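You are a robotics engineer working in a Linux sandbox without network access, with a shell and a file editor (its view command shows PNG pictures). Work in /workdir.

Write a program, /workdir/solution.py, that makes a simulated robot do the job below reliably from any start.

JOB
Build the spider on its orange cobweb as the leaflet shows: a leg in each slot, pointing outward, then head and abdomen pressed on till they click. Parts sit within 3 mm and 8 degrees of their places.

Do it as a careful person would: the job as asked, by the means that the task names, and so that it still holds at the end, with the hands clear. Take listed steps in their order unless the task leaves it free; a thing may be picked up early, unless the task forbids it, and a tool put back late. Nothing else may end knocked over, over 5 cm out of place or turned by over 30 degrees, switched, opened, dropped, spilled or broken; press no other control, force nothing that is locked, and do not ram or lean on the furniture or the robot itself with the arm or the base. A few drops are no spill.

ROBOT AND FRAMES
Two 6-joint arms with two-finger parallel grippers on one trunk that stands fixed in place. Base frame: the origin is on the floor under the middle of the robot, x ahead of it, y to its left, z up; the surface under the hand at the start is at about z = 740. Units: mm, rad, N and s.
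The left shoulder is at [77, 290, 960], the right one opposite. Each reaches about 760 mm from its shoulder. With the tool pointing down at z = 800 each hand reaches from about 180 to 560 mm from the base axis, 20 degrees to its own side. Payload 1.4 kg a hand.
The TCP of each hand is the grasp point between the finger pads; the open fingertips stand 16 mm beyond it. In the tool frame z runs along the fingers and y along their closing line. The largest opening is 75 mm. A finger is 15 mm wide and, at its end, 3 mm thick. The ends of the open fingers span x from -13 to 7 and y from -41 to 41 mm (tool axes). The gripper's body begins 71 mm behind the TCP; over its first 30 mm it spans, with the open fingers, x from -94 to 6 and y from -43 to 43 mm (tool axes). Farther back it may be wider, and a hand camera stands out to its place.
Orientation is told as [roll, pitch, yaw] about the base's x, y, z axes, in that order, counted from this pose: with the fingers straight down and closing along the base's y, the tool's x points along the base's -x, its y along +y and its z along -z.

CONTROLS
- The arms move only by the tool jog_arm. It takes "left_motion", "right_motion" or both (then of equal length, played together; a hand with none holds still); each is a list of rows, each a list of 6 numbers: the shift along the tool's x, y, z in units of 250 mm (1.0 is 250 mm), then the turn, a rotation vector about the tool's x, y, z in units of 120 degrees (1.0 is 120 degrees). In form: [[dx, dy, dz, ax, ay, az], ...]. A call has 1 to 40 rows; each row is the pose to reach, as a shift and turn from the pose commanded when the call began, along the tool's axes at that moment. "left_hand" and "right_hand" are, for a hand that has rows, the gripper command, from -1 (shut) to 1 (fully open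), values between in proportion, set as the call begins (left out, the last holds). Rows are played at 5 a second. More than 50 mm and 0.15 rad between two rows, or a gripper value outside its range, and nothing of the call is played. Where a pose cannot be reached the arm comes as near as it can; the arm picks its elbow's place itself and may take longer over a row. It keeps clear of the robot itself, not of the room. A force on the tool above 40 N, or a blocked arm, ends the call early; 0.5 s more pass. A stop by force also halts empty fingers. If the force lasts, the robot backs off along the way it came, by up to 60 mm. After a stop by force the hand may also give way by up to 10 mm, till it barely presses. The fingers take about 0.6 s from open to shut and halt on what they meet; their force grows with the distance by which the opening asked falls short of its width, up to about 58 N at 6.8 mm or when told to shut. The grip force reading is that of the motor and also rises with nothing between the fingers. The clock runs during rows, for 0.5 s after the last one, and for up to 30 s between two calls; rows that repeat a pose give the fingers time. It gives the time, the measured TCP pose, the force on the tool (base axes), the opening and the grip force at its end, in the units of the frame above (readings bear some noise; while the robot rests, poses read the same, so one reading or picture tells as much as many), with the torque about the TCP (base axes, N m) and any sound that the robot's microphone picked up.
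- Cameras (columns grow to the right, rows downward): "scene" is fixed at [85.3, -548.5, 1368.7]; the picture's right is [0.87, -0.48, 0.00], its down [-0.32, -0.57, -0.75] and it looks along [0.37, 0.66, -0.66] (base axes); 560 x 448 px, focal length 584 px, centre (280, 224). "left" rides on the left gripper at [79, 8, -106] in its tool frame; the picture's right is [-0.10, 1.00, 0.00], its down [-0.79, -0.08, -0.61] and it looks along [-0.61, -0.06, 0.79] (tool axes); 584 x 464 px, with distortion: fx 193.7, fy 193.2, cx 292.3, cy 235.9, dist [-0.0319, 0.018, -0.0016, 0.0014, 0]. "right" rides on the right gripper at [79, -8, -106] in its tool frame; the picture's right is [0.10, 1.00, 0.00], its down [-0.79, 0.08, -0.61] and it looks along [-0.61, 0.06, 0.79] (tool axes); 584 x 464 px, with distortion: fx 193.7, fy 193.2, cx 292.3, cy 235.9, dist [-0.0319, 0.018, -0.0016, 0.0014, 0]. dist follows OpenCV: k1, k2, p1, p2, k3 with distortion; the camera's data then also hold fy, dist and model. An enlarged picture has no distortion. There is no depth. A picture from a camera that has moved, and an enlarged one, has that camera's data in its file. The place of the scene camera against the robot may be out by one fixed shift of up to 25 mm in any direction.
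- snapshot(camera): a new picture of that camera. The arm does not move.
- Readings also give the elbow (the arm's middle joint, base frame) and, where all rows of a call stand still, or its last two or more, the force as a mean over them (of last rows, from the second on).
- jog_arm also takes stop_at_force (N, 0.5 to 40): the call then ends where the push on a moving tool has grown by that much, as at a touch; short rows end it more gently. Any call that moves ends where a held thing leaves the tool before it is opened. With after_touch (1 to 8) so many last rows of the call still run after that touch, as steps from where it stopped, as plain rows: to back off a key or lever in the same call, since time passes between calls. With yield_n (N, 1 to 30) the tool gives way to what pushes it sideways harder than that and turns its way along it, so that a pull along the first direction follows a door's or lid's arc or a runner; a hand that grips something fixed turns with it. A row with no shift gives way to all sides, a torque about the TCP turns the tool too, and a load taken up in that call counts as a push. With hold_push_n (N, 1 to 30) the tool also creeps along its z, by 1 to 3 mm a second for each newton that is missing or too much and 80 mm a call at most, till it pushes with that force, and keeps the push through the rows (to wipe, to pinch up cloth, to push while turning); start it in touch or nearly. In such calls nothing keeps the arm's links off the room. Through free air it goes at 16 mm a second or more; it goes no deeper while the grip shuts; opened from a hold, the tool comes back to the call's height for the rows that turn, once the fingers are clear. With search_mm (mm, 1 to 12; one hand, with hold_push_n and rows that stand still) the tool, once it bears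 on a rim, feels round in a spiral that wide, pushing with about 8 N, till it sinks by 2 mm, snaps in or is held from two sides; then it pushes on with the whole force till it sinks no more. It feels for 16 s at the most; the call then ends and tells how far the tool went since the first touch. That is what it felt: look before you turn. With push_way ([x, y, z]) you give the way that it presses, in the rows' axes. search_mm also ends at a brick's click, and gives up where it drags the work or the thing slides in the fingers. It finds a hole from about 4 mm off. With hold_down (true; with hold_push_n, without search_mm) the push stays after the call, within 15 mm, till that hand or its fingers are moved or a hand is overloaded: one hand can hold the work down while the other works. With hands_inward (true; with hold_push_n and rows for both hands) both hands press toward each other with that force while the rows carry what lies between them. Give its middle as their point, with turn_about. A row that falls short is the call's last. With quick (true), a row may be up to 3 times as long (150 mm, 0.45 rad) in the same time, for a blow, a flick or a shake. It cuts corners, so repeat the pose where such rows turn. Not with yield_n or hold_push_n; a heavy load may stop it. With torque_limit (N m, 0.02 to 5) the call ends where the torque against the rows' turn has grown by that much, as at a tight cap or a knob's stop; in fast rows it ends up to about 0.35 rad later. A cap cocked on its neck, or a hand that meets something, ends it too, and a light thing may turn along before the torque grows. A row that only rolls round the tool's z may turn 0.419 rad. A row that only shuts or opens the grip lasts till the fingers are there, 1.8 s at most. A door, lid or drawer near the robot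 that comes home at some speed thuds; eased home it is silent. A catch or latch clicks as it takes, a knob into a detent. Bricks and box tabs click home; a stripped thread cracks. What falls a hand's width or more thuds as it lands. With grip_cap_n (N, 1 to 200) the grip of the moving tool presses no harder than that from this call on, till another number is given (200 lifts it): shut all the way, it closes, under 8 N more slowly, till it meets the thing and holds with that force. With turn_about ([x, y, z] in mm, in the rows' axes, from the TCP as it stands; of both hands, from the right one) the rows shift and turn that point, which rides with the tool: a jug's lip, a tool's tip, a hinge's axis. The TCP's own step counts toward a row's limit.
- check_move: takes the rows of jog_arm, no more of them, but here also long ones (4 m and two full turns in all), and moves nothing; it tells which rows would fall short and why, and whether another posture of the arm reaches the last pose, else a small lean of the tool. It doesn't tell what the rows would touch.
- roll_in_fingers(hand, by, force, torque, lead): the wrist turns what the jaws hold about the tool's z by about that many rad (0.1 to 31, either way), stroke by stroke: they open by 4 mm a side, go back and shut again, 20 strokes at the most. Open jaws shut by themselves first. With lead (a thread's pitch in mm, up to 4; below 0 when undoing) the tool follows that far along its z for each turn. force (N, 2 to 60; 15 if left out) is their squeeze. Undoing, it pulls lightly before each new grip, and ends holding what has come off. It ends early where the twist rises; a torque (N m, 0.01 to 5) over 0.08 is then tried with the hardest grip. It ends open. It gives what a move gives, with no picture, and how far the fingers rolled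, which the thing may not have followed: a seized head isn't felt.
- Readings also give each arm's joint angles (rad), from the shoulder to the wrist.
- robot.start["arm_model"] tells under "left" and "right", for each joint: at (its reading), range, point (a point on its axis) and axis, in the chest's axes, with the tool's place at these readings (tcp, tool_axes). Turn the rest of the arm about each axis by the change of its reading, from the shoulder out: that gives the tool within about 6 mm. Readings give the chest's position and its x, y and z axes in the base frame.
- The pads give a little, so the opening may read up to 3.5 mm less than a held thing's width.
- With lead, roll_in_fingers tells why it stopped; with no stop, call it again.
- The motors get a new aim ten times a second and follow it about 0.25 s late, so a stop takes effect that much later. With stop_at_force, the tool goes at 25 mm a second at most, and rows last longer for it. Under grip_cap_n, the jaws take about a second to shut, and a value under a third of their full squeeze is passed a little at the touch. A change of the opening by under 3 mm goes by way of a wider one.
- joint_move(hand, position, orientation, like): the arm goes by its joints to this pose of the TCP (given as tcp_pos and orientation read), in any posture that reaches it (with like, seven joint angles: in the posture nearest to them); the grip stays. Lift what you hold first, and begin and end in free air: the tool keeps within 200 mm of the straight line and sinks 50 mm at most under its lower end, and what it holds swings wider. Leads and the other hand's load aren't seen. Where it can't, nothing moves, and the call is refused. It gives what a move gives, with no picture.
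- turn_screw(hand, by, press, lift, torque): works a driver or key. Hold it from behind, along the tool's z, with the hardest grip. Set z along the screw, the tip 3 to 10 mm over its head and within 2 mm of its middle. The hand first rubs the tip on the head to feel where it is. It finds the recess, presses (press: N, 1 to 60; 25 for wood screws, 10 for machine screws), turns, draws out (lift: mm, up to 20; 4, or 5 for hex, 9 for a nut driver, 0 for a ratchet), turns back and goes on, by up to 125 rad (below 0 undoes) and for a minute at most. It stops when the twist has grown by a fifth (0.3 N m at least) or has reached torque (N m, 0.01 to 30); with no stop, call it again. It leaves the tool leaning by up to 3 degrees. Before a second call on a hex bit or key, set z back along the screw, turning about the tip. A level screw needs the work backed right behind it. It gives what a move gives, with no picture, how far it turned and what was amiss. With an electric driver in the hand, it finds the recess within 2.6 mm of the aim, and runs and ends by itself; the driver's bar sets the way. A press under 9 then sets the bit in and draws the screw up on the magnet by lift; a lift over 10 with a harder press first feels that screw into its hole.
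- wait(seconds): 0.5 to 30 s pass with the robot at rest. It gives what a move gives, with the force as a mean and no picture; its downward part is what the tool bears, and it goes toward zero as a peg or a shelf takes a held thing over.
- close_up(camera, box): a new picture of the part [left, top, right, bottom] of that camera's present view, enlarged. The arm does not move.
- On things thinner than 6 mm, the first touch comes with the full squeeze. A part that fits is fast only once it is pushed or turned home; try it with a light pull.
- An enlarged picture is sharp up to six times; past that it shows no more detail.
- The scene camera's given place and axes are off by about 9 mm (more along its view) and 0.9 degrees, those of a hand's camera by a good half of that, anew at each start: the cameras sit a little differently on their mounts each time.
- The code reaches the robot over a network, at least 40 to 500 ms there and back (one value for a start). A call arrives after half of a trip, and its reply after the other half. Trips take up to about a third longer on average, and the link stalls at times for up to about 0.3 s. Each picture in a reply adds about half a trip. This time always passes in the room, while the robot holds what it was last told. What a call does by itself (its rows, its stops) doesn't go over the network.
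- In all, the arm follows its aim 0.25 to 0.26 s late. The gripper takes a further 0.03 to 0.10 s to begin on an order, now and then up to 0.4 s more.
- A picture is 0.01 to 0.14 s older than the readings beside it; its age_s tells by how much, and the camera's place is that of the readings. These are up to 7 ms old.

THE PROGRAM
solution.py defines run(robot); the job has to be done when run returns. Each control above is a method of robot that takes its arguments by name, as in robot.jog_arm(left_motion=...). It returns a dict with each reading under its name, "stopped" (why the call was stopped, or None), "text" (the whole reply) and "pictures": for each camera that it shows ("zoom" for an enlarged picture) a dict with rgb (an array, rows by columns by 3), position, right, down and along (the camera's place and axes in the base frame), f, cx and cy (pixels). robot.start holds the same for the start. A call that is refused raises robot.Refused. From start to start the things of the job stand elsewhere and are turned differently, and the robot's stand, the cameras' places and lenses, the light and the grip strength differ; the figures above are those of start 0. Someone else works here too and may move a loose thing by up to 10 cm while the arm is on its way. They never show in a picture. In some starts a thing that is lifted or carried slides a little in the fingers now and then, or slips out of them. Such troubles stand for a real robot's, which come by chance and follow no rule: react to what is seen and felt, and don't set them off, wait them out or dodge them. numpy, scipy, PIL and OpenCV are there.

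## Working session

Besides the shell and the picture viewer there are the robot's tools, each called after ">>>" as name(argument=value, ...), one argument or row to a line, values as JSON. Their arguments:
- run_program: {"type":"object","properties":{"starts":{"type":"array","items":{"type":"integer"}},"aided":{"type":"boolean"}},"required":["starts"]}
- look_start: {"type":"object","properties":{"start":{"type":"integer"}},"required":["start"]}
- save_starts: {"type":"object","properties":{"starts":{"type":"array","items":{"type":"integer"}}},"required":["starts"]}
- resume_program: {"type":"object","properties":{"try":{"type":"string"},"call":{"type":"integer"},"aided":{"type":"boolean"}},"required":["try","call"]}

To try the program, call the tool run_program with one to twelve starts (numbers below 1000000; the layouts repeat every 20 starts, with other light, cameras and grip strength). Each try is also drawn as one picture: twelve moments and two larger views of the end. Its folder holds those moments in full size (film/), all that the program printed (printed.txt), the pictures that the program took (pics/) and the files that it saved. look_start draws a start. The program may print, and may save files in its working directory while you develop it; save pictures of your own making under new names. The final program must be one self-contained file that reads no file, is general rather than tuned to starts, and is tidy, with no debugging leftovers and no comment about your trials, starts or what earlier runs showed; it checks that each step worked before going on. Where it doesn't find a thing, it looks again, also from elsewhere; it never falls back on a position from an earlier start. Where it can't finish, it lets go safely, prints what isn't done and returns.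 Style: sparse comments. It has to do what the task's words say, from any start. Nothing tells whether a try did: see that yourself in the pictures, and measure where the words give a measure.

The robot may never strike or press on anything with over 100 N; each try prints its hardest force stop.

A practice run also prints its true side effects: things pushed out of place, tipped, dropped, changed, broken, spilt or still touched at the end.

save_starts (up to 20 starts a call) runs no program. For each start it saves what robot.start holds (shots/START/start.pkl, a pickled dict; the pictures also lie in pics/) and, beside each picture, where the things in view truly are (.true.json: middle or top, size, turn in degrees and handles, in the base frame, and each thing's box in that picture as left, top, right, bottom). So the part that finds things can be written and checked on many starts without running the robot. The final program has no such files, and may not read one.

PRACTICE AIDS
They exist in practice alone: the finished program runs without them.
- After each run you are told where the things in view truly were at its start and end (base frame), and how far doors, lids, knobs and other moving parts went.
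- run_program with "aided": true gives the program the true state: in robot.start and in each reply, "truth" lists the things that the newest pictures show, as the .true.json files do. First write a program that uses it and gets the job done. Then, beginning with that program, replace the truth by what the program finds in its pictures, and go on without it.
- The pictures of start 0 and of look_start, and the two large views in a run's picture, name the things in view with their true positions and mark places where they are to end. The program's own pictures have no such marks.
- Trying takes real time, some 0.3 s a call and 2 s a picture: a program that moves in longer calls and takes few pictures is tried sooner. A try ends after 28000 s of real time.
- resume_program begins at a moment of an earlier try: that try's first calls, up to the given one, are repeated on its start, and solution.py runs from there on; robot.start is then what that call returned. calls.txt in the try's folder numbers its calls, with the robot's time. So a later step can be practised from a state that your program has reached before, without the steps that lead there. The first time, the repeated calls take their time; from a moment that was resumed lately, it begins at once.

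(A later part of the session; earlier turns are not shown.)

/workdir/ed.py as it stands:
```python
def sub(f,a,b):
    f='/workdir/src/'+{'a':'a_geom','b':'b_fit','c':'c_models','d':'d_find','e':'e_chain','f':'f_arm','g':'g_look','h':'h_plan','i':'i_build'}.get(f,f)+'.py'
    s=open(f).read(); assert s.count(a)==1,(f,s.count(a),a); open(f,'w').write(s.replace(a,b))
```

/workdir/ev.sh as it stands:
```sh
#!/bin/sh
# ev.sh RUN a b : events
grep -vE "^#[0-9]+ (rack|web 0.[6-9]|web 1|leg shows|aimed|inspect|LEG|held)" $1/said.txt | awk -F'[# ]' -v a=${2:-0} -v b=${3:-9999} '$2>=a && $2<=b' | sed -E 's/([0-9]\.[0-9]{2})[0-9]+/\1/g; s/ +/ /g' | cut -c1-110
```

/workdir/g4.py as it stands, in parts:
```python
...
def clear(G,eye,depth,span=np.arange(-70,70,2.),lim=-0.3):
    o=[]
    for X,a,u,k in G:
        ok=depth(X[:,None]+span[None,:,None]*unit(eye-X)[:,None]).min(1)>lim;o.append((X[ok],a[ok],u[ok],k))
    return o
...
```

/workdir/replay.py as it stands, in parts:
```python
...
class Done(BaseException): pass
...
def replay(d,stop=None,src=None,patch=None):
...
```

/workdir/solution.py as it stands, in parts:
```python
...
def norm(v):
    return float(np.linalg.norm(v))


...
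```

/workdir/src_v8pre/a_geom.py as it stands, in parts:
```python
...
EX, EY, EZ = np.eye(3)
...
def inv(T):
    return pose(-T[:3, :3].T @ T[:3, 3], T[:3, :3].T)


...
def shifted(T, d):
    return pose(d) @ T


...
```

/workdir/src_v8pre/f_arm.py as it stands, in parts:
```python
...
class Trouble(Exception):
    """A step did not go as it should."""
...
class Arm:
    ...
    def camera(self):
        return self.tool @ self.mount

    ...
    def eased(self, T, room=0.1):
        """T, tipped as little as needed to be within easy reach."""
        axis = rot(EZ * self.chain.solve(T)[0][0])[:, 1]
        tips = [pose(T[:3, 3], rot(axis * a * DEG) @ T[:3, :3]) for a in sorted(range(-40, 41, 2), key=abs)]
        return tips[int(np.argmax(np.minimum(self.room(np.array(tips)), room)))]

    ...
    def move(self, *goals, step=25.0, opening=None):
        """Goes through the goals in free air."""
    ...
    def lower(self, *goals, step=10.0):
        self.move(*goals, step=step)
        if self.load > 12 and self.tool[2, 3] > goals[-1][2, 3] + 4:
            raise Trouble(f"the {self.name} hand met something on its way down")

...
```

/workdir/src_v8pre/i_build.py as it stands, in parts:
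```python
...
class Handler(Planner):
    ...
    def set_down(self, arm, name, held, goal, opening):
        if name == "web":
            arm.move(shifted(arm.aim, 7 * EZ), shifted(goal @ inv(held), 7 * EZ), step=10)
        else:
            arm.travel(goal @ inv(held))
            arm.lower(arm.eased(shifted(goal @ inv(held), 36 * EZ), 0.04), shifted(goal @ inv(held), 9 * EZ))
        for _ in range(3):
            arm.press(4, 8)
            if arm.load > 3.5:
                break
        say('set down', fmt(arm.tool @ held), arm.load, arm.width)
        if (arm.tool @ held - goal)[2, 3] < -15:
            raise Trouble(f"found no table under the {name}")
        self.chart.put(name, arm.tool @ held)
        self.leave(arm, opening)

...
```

```bash
cd /workdir && python3 - <<'E'
from ed import sub
sub('i','''            arm.lower(arm.eased(shifted(goal @ inv(held), 36 * EZ), 0.04), shifted(goal @ inv(held), 9 * EZ))
''','''            arm.move(arm.eased(shifted(goal @ inv(held), 36 * EZ), 0.04), shifted(goal @ inv(held), 9 * EZ), step=10)
''')
sub('i','''        if (arm.tool @ held - goal)[2, 3] < -15:
            raise Trouble(f"found no table under the {name}")
''','''        if abs((arm.tool @ held - goal)[2, 3]) > 14:
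            arm.shunned.append(goal @ inv(held))
            raise Trouble(f"the {name} did not come to rest on the table")
''')
E
grep -h "set down" runs/0[23]*/said.txt runs/04*/said.txt | sed -E 's/.*set down \(//' | awk '{print $3}' | sort -n | awk '{a[NR]=$1} END{print NR; for(i=1;i<=6;i++)printf a[i]" "; print ""; for(i=NR-25;i<=NR;i++)printf a[i]" "; print ""}'
for s in 67 44; do ./ev.sh runs/042_start$s | grep -A8 "DROPPED" ; done
cat > k21.py <<'E'
import replay,numpy as np,pickle,sys
for run,stop,true in (('runs/042_start49',262,(476,-65)),('runs/040_start67',None,(400,-18))):
    out=[]
    def patch(G):
        def fp(self,arm,view,name,orig=G['Scout'].find_part):
            if name in self.fallen and self.filled==list(self.filled) and len(self.filled)==8: out.append((view,arm.camera.copy(),self.things['web'].copy()))
            orig(self,arm,view,name)
            if len(out)>=6: raise replay.Done()
        G['Scout'].find_part=fp
        G['settle_fallen']=G['settle_fallen']
    G,J,R=replay.replay(run,patch=patch)
    for view,cam,web in out:
        print(run,G['fmt'](web),[(cam@T)[:2,3].round().tolist() for T in G['spot_head'](view,cam)])
    pickle.dump([(v.__dict__,c,w) for v,c,w in out],open(run[-2:]+'_fallen.pkl','wb'))
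E
time python3 k21.py | grep runs
```

```text
306
-20.7 -11.7 -6.0 -5.0 -4.2 -3.8 
5.5 5.6 6.0 6.2 6.5 6.5 6.7 6.9 7.2 7.5 8.2 8.8 8.9 9.0 9.5 15.3 20.4 20.7 25.7 26.6 27.7 32.4 38.7 41.8 42.4 59.5 
#221 DROPPED head
#227 find head 0.13 13 (702.8 186.5 2.1 y61.7 t14.7)
#228 find head 0.29 38 (462.9 -2.0 64.2 y98.1 t157.8)
#229 find head 0.68 88 (420.3 -4.2 19.7 y101.4 t3.5)
#229 FALLEN head right (420.3 -4.2 19.7 y101.4 t3.5) 0.43 40
#233 head 0.59 77 [ 6.36 5.87 5.35 -1.74 -2.08 0.98]
#237 in hand 0.46 49 [ 6.56 -1.51 -0.98 -0.16 -0.28 2.52] 45.4
#237 ASIDE head (348.9 125.7 0.0 y105.0 t0.0) False
#240 set down (348.7 129.3 2.7 y105.6 t0.9) 6.9 45.4
#261 DROPPED head
#267 find head 0.36 32 (421.5 5.7 37.1 y46.5 t23.5)
#268 find head 0.72 123 (493.2 -9.1 20.4 y-88.1 t2.9)
#268 FALLEN head left (493.2 -9.1 20.4 y-88.1 t2.9) 0.11 10
#271 head 0.56 95 [-1.89 -6.8 4.72 0.78 -0.03 -0.2 ]
#275 in hand 0.62 87 [ 2.31 -0.7 0.49 -0.88 -0.93 -0.05] 45.4
#275 ASIDE head (342.9 137.8 0.0 y-88.3 t0.0) False
#278 set down (342.6 139.5 0.2 y-87.9 t0.5) 3.7 45.4
#284 find head 0.92 155 (344.9 140.9 -1.1 y-88.4 t0.9)
runs/042_start49 (426.0 -32.8 0.0 y-86.1 t0.0) [[444.0, -48.0], [504.0, -72.0]]
runs/042_start49 (426.0 -32.8 0.0 y-86.1 t0.0) [[447.0, -21.0], [495.0, -36.0]]
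runs/042_start49 (426.0 -32.8 0.0 y-86.1 t0.0) [[441.0, -39.0], [501.0, -72.0]]
runs/042_start49 (426.0 -32.8 0.0 y-86.1 t0.0) [[441.0, -21.0], [492.0, -36.0]]
runs/042_start49 (426.0 -32.8 0.0 y-86.1 t0.0) [[447.0, -48.0], [501.0, -75.0]]
runs/042_start49 (426.0 -32.8 0.0 y-86.1 t0.0) [[441.0, -21.0]]
runs/040_start67 (446.5 -25.7 0.0 y74.2 t0.0) [[474.0, -36.0], [420.0, -30.0], [672.0, 213.0]]
runs/040_start67 (446.5 -25.7 0.0 y74.2 t0.0) [[474.0, -18.0], [417.0, -6.0]]
runs/040_start67 (446.5 -25.7 0.0 y74.2 t0.0) [[465.0, -36.0], [411.0, -30.0], [660.0, 213.0]]
runs/040_start67 (446.5 -25.7 0.0 y74.2 t0.0) [[468.0, -18.0], [408.0, -6.0], [663.0, -3.0]]
runs/040_start67 (446.5 -25.7 0.0 y74.2 t0.0) [[465.0, -39.0], [408.0, -36.0], [669.0, 195.0]]
runs/040_start67 (446.5 -25.7 0.0 y74.2 t0.0) [[468.0, -18.0], [405.0, -6.0]]
real	3m38.581s
user	4m56.323s
sys	0m0.554s
```

```bash
cd /workdir && python3 - <<'E'
from ed import sub
sub('i','''        if abs((arm.tool @ held - goal)[2, 3]) > 14:
''','''        if not -15 < (arm.tool @ held - goal)[2, 3] < (30 if name == "stray" else 12):
''')
sub('g','''        places = [T for T in places
                  if all(norm((T - S)[:2, 3]) > (90 if n == "web" else 30) for n, S in self.things.items())]
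''','''        clear = {"web": 55 if fell else 90}
        places = [T for T in places if all(norm((T - S)[:2, 3]) > clear.get(n, 30) for n, S in self.things.items())]
''')
E
rm -rf src_v8; cp -r src src_v8; cat final.py; python3 final.py; wc solution.py
```

```text
import glob,re,ast,builtins
head='''"""Builds the spider on its cobweb stand: eight legs into their slots, then head and abdomen till they click.

The hand cameras find the kit, and outline models fitted to enlarged pictures give each pose. Every sighting of the
stand or a rack also corrects the arms' joint readings. The job runs as a loop of checked steps: after a setback the
hands are lifted clear, whatever went astray is looked for again, and the work goes on from there.
"""

'''
tail='''

def run(robot):
    builder = Builder(robot)
    builder.build()
    undone = builder.undone()
    print("Not done: " + ", ".join(undone) if undone else "The spider is built.")
'''
src=''.join(open(f).read() for f in sorted(glob.glob('/workdir/src/[a-w]_*.py')))
src='\n'.join(l for l in src.split('\n') if not l.strip().startswith('say('))
src=head+src.strip('\n')+'\n'+tail
src=re.sub(r'\n{2,}(# -{20})',r'\n\n\n\1',src)
src=re.sub(r'\n{4,}','\n\n\n',src)
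tree=ast.parse(src)
open('/workdir/solution.py','w').write(src)
loads={n.id for n in ast.walk(tree) if isinstance(n,ast.Name) and isinstance(n.ctx,ast.Load)}|{n.attr for n in ast.walk(tree) if isinstance(n,ast.Attribute) and isinstance(n.ctx,ast.Load)}
defs={n.name for n in ast.walk(tree) if isinstance(n,(ast.FunctionDef,ast.ClassDef))}|{n.id for n in ast.walk(tree) if isinstance(n,ast.Name) and isinstance(n.ctx,ast.Store)}|{n.attr for n in ast.walk(tree) if isinstance(n,ast.Attribute) and isinstance(n.ctx,ast.Store)}|{(a.asname or a.name) for n in ast.walk(tree) if isinstance(n,(ast.Import,ast.ImportFrom)) for a in n.names}
args={a.arg for a in ast.walk(tree) if isinstance(a,ast.arg)}|{n.name for n in ast.walk(tree) if isinstance(n,ast.ExceptHandler)}
print('never read:',sorted(defs-loads))
print('undefined:',sorted({n.id for n in ast.walk(tree) if isinstance(n,ast.Name)}-defs-args-set(dir(builtins))))
for f in ast.walk(tree):
    if isinstance(f,ast.FunctionDef):
        st={n.id for n in ast.walk(f) if isinstance(n,ast.Name) and isinstance(n.ctx,ast.Store)}|{a.arg for a in f.args.args}
        un=st-{n.id for n in ast.walk(f) if isinstance(n,ast.Name) and isinstance(n.ctx,ast.Load)}-{'_','self'}
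        if un: print('unused in',f.name,un)
L=src.split('\n');print(len(L),'lines; over 120:',sum(len(l)>120 for l in L),'max',max(map(len,L)))
never read: ['_', 'layer', 'run']
undefined: []
unused in scan {'layer'}
unused in response {'scale'}
2178 lines; over 120: 0 max 120
 2177 12621 96087 solution.py
```

```bash
cd /workdir && sed -n 1,345p solution.py
```

```text
"""Builds the spider on its cobweb stand: eight legs into their slots, then head and abdomen till they click.

The hand cameras find the kit, and outline models fitted to enlarged pictures give each pose. Every sighting of the
stand or a rack also corrects the arms' joint readings. The job runs as a loop of checked steps: after a setback the
hands are lifted clear, whatever went astray is looked for again, and the work goes on from there.
"""

import itertools

import cv2
import numpy as np
from scipy.ndimage import gaussian_filter, gaussian_filter1d, map_coordinates
from scipy.optimize import linear_sum_assignment
from scipy.spatial import cKDTree
from scipy.spatial.transform import Rotation

TABLE = 740.0
HANDS = ("left", "right")
DOWN = np.diag([-1.0, 1.0, -1.0])
DEG = np.pi / 180
EX, EY, EZ = np.eye(3)


# ---------------------------------------------------------------- geometry

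def rot(v):
    return cv2.Rodrigues(np.asarray(v, float))[0]


def rotvec(R):
    return Rotation.from_matrix(R[:3, :3]).as_rotvec()


def pose(p=(0, 0, 0), R=None):
    T = np.eye(4)
    T[:3, 3] = p
    if R is not None:
        T[:3, :3] = R
    return T


def flat(x, y, yaw, z=TABLE):
    return pose((x, y, z), rot(EZ * yaw))


def inv(T):
    return pose(-T[:3, :3].T @ T[:3, 3], T[:3, :3].T)


def apply(T, X):
    return np.asarray(X, float) @ T[:3, :3].T + T[:3, 3]


def twist(v):
    return pose(v[:3], rot(v[3:]))


def untwist(T):
    return np.r_[T[:3, 3], rotvec(T)]


def shifted(T, d):
    return pose(d) @ T


def backed(T, mm):
    return T @ pose(-mm * EZ)


def heading(T):
    return np.arctan2(T[1, 0] - T[0, 1], T[0, 0] + T[1, 1])


def tilt(T):
    return np.arccos(np.clip(T[2, 2], -1, 1))


def levelled(T, z=TABLE):
    return flat(T[0, 3], T[1, 3], heading(T), z)


def askew(T):
    """Whether a head or an abdomen is off its base."""
    return T[2, 3] > TABLE + 18 or tilt(T) > 25 * DEG


def wrap(a):
    return (a + np.pi) % (2 * np.pi) - np.pi


def unit(v):
    return v / (np.linalg.norm(v, axis=-1, keepdims=True) + 1e-12)


def norm(v):
    return float(np.linalg.norm(v))


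def facing(yaw, lean=0.0):
    """Tool axes with the hand camera looking along yaw and the fingers leaning that way."""
    return rot(EZ * yaw) @ rot(-EY * lean) @ DOWN


def ramp(x, a, b):
    return np.clip((x - a) / (b - a), 0, 1)


def spread(mm, deg):
    return np.r_[np.broadcast_to(mm, 3), np.broadcast_to(deg, 3) * DEG].astype(float)


# ---------------------------------------------------------------- fitting outlines to pictures

def camera_pose(pic):
    u, _, v = np.linalg.svd(np.array([pic["right"], pic["down"], pic["along"]], float).T)
    return pose(pic["position"], u @ v)


class View:
    def __init__(self, pic, gain=1.0):
        self.rgb = np.asarray(pic["rgb"], np.float32) * np.float32(gain)
        self.h, self.w = self.rgb.shape[:2]
        self.f = np.array([pic["f"], pic.get("fy", pic["f"])], float)
        self.c = np.array([pic["cx"], pic["cy"]], float) - 0.5
        self.dist = np.array(pic["dist"], float) if pic.get("dist") is not None else None
        self.mask = None

    def project(self, X):
        X = np.asarray(X, float)
        p = X[..., :2] / np.maximum(X[..., 2:], 1.0)
        if self.dist is not None:
            k1, k2, p1, p2 = self.dist[:4]
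            x, y = p[..., 0], p[..., 1]
            r2 = np.minimum(x * x + y * y, 6.0)
            g = 1 + k1 * r2 + k2 * r2 * r2
            p = np.stack([x * g + 2 * p1 * x * y + p2 * (r2 + 2 * x * x),
                          y * g + p1 * (r2 + 2 * y * y) + 2 * p2 * x * y], -1)
        return p * self.f + self.c

    def rays(self, uv):
        uv = np.asarray(uv, float)
        X = np.concatenate([(uv - self.c) / self.f, np.ones(uv.shape[:-1] + (1,))], -1)
        for _ in range(0 if self.dist is None else 8):
            X[..., :2] += (uv - self.project(X)) / self.f
        return X

    def inside(self, uv, margin=2):
        ok = (uv >= margin).all(-1) & (uv[..., 0] < self.w - 1 - margin) & (uv[..., 1] < self.h - 1 - margin)
        if self.mask is not None:
            i = np.clip(np.round(uv), 0, [self.w - 1, self.h - 1]).astype(int)
            ok &= self.mask[i[..., 1], i[..., 0]] == 0
        return ok

    def sample(self, uv):
        m = np.asarray(uv, np.float32).reshape(len(uv), -1, 2)
        return cv2.remap(self.rgb, m, None, cv2.INTER_LINEAR).reshape(uv.shape[:-1] + (3,))


def bright(c):
    return np.maximum(np.maximum(c[..., 0], c[..., 1]), c[..., 2])


def orange(c):
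    r, g, b = c[..., 0] + 3, c[..., 1], c[..., 2]
    return ramp(g / r, 0.74, 0.66) * ramp(b / r, 0.58, 0.48) * ramp(r, 45, 70) * ramp(g - b, 2, 10)


def purple(c):
    r, g, b = c[..., 0], c[..., 1] + 3, c[..., 2]
    return ramp(b / g, 1.2, 1.45) * ramp(r / g, 0.95, 1.1) * ramp(b, 25, 40)


def lime(c):
    r, g, b = c[..., 0] + 3, c[..., 1] + 3, c[..., 2]
    return ramp(g / r, 0.74, 0.82) * ramp(b / g, 0.8, 0.66) * ramp(g, 45, 65)


def wood(c):
    r, g, b = c[..., 0] + 3, c[..., 1], c[..., 2]
    return ramp(b / r, 0.72, 0.62) * ramp(r, 50, 70) * ramp(g / r, 0.5, 0.58)


def slide(P, k):
    return np.roll(P, -k, 1)


def thread_line(P, scale):
    k = int(np.clip(round(0.9 * scale + 1), 2, 7))
    a, b = slide(P, -k), slide(P, k)
    red = gaussian_filter1d(P[..., 0], 0.2 * k, axis=1)
    dip = 1 - 2 * red / (a[..., 0] + b[..., 0] + 1)
    return dip * ramp(dip, 0.0, 0.06) * np.minimum(orange(a), orange(b)) * 2


def contrast_edge(within):
    def response(P, scale):
        d = np.linalg.norm(slide(P, -1) - slide(P, 1), axis=-1)
        a, b = slide(P, -3), slide(P, 3)
        return d / (bright(a) + bright(b) + 30) * 2 * within(a, b)
    return response


def blackness(a, b):
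    return ramp(bright(a), 125, 95) * ramp(bright(b) / (bright(a) + 5), 1.1, 1.5)


def duskiness(a, b):
    inner, outer = (a[..., 2] + 2) / (a[..., 1] + 3), (b[..., 2] + 2) / (b[..., 1] + 3)
    darker = ramp(bright(b) / (bright(a) + 5), 1.3, 1.7)
    return ramp(inner, 0.88, 1.05) * np.maximum(ramp(inner / outer, 1.04, 1.2), darker)


EDGES = {
    "thread": thread_line,
    "orange": contrast_edge(lambda a, b: orange(a) * (1 - orange(b))),
    "purple": contrast_edge(lambda a, b: purple(a) * (1 - purple(b))),
    "dusky": contrast_edge(duskiness),
    "lime": contrast_edge(lambda a, b: lime(a) * (1 - lime(b))),
    "wood": contrast_edge(lambda a, b: wood(a) * ramp(bright(b), 50, 70)),
    "black": contrast_edge(blackness),
    "any": contrast_edge(lambda a, b: 1.0),
}


def marks(X, along, out, kind):
    """Outline points with their direction along the edge and a direction across it, outward."""
    X = np.asarray(X, float).reshape(-1, 3)
    return X, np.broadcast_to(along, X.shape), np.broadcast_to(out, X.shape), kind


def segment(a, b, out, kind, gap=1.5, trim=0.5):
    a, b = np.asarray(a, float), np.asarray(b, float)
    n = norm(b - a)
    t = np.linspace(trim, n - trim, max(2, int(round(n / gap)))) / n
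    return marks(a + t[:, None] * (b - a), (b - a) / n, np.asarray(out, float), kind)


def merged(groups):
    kinds = sorted({g[3] for g in groups})
    return [tuple(np.vstack([g[i] for g in groups if g[3] == k]) for i in range(3)) + (k,) for k in kinds]


def normals(view, T, X, along, out):
    uv = view.project(apply(T, X))
    t = unit(view.project(apply(T, X + 0.1 * along)) - uv)
    n = np.stack([t[:, 1], -t[:, 0]], 1)
    flip = ((view.project(apply(T, X + 0.1 * out)) - uv) * n).sum(1) < 0
    return uv, np.where(flip[:, None], -n, n)


def responses(view, T, model, reach):
    """Edge strength along the normal of every outline point that lies in the picture."""
    got = []
    for X, along, out, kind in model(inv(T)[:3, 3]):
        uv, n = normals(view, T, X, along, out)
        depth = apply(T, X)[:, 2]
        ok = view.inside(uv, 4) & (depth > 20)
        if ok.sum() < 2:
            continue
        X, uv, n = X[ok], uv[ok], n[ok]
        s = np.arange(-reach - 8, reach + 9.0)
        line = uv[:, None] + s[None, :, None] * n[:, None]
        t = np.stack([-n[:, 1], n[:, 0]], 1)[:, None]
        P = (view.sample(line - t) + view.sample(line) + view.sample(line + t)) / 3
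        R = EDGES[kind](gaussian_filter1d(P, 0.7, axis=1), view.f[0] / np.median(depth[ok]))
        got.append((X, uv, n, (np.maximum(R, 0) * view.inside(line))[:, 8:-8]))
    return [np.concatenate(g) for g in zip(*got)] if got else None


def peaks(R, reach):
    s = np.arange(-reach, reach + 1.0)
    top = (R >= slide(R, 1)) & (R > slide(R, -1))
    top[:, [0, -1]] = False
    i = np.argmax(top * np.sqrt(R) * np.exp(-0.5 * (s / (0.7 * reach)) ** 2), 1).clip(1, 2 * reach - 1)
    row = np.arange(len(R))
    a, b, c = R[row, i - 1], R[row, i], R[row, i + 1]
    d = s[i] + np.clip(0.5 * (a - c) / np.minimum(a - 2 * b + c, -1e-6), -1, 1)
    return d, ramp(b, 0.03, 0.15) * top[row, i]


def slopes(view, T, X, n):
    base = view.project(apply(T, X))
    steps = np.diag([0.01] * 3 + [1e-4] * 3)
    return np.stack([((view.project(apply(T @ twist(e), X)) - base) * n).sum(1) / e.sum() for e in steps], 1)


class Fit:
    def __init__(self, T, hits=0.0, count=1, cov=None):
        self.T, self.hits, self.count, self.share, self.cov = T, hits, count, hits / max(count, 1), cov


def fit(view, model, T, sigma, prior=None, reaches=(12, 8, 5, 3, 3)):
    """Pose of model in the camera. sigma is the doubt of prior, along the model's own axes."""
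    prior = T if prior is None else prior
    weight = np.linalg.inv(sigma) if np.ndim(sigma) == 2 else np.diag(sigma ** -2.0)
    for reach in reaches:
        got = responses(view, T, model, reach)
        if got is None:
            return Fit(T)
        X, _, n, R = got
        d, w0 = peaks(R, reach)
        J, off, x = slopes(view, T, X, n), untwist(inv(prior) @ T), np.zeros(6)
        trust = min(1.0, 60.0 / len(X)) / (0.2 * reach) ** 2
        for scale in np.geomspace(reach, max(0.25 * reach, 0.7), 6):
            w = w0 / (1 + ((d - J @ x) / scale) ** 2) ** 2 * trust
            H = J.T @ (J * w[:, None]) + weight
            x = np.linalg.solve(H, J.T @ (w * d) - weight @ off)
        T = T @ twist(x)
    return Fit(T, float((w0 * (np.abs(d - J @ x) < 1.0)).sum()), len(X), np.linalg.inv(H))


def sweep(view, model, T, reach, keep=3):
    """Poses, turned about the camera, at which the outline lies best on the picture's edges."""
    got = responses(view, T, model, int(1.5 * reach) + 2)
    if got is None:
        return [T]
    X, uv, n, R = got
    R = gaussian_filter1d(np.minimum(R, 0.25), 1.2 + reach / 25, axis=1)
    g = np.arange(-reach, reach + 1.0, max(1, reach // 20))
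    shifts = np.stack(np.meshgrid(g, g), -1).reshape(-1, 2)
    pick = np.arange(len(X))[::max(1, len(X) // 300)]
    score = R[pick, np.round(shifts @ n[pick].T).astype(int) + R.shape[1] // 2].sum(1)
    middle, found = uv.mean(0), []
    for _ in range(keep):
        best = shifts[np.argmax(score)]
        score[np.linalg.norm(shifts - best, axis=1) < max(5, reach / 4)] = -1
        a, b = unit(view.rays([middle, middle + best]))
        found.append(pose(R=rot(np.cross(a, b))) @ T)
    return found


def search(view, model, T, sigma, mm, turns=(0,), keep=2, enough=2.0):
    """Like fit, from a guess that may be mm off and turned by any of turns (degrees)."""
    reach = int(np.clip(mm * view.f[0] / max(norm(T[:3, 3]), 50), 4, 90))
    best = Fit(T)
    for turn in turns:
        for S in sweep(view, model, T @ flat(0, 0, turn * DEG, 0), reach, keep):
            best = max(best, fit(view, model, S, sigma, T), key=lambda r: r.hits)
            if best.share > enough:
                return best
    return best


# ---------------------------------------------------------------- the kit's parts (mm, origin on the table)
```

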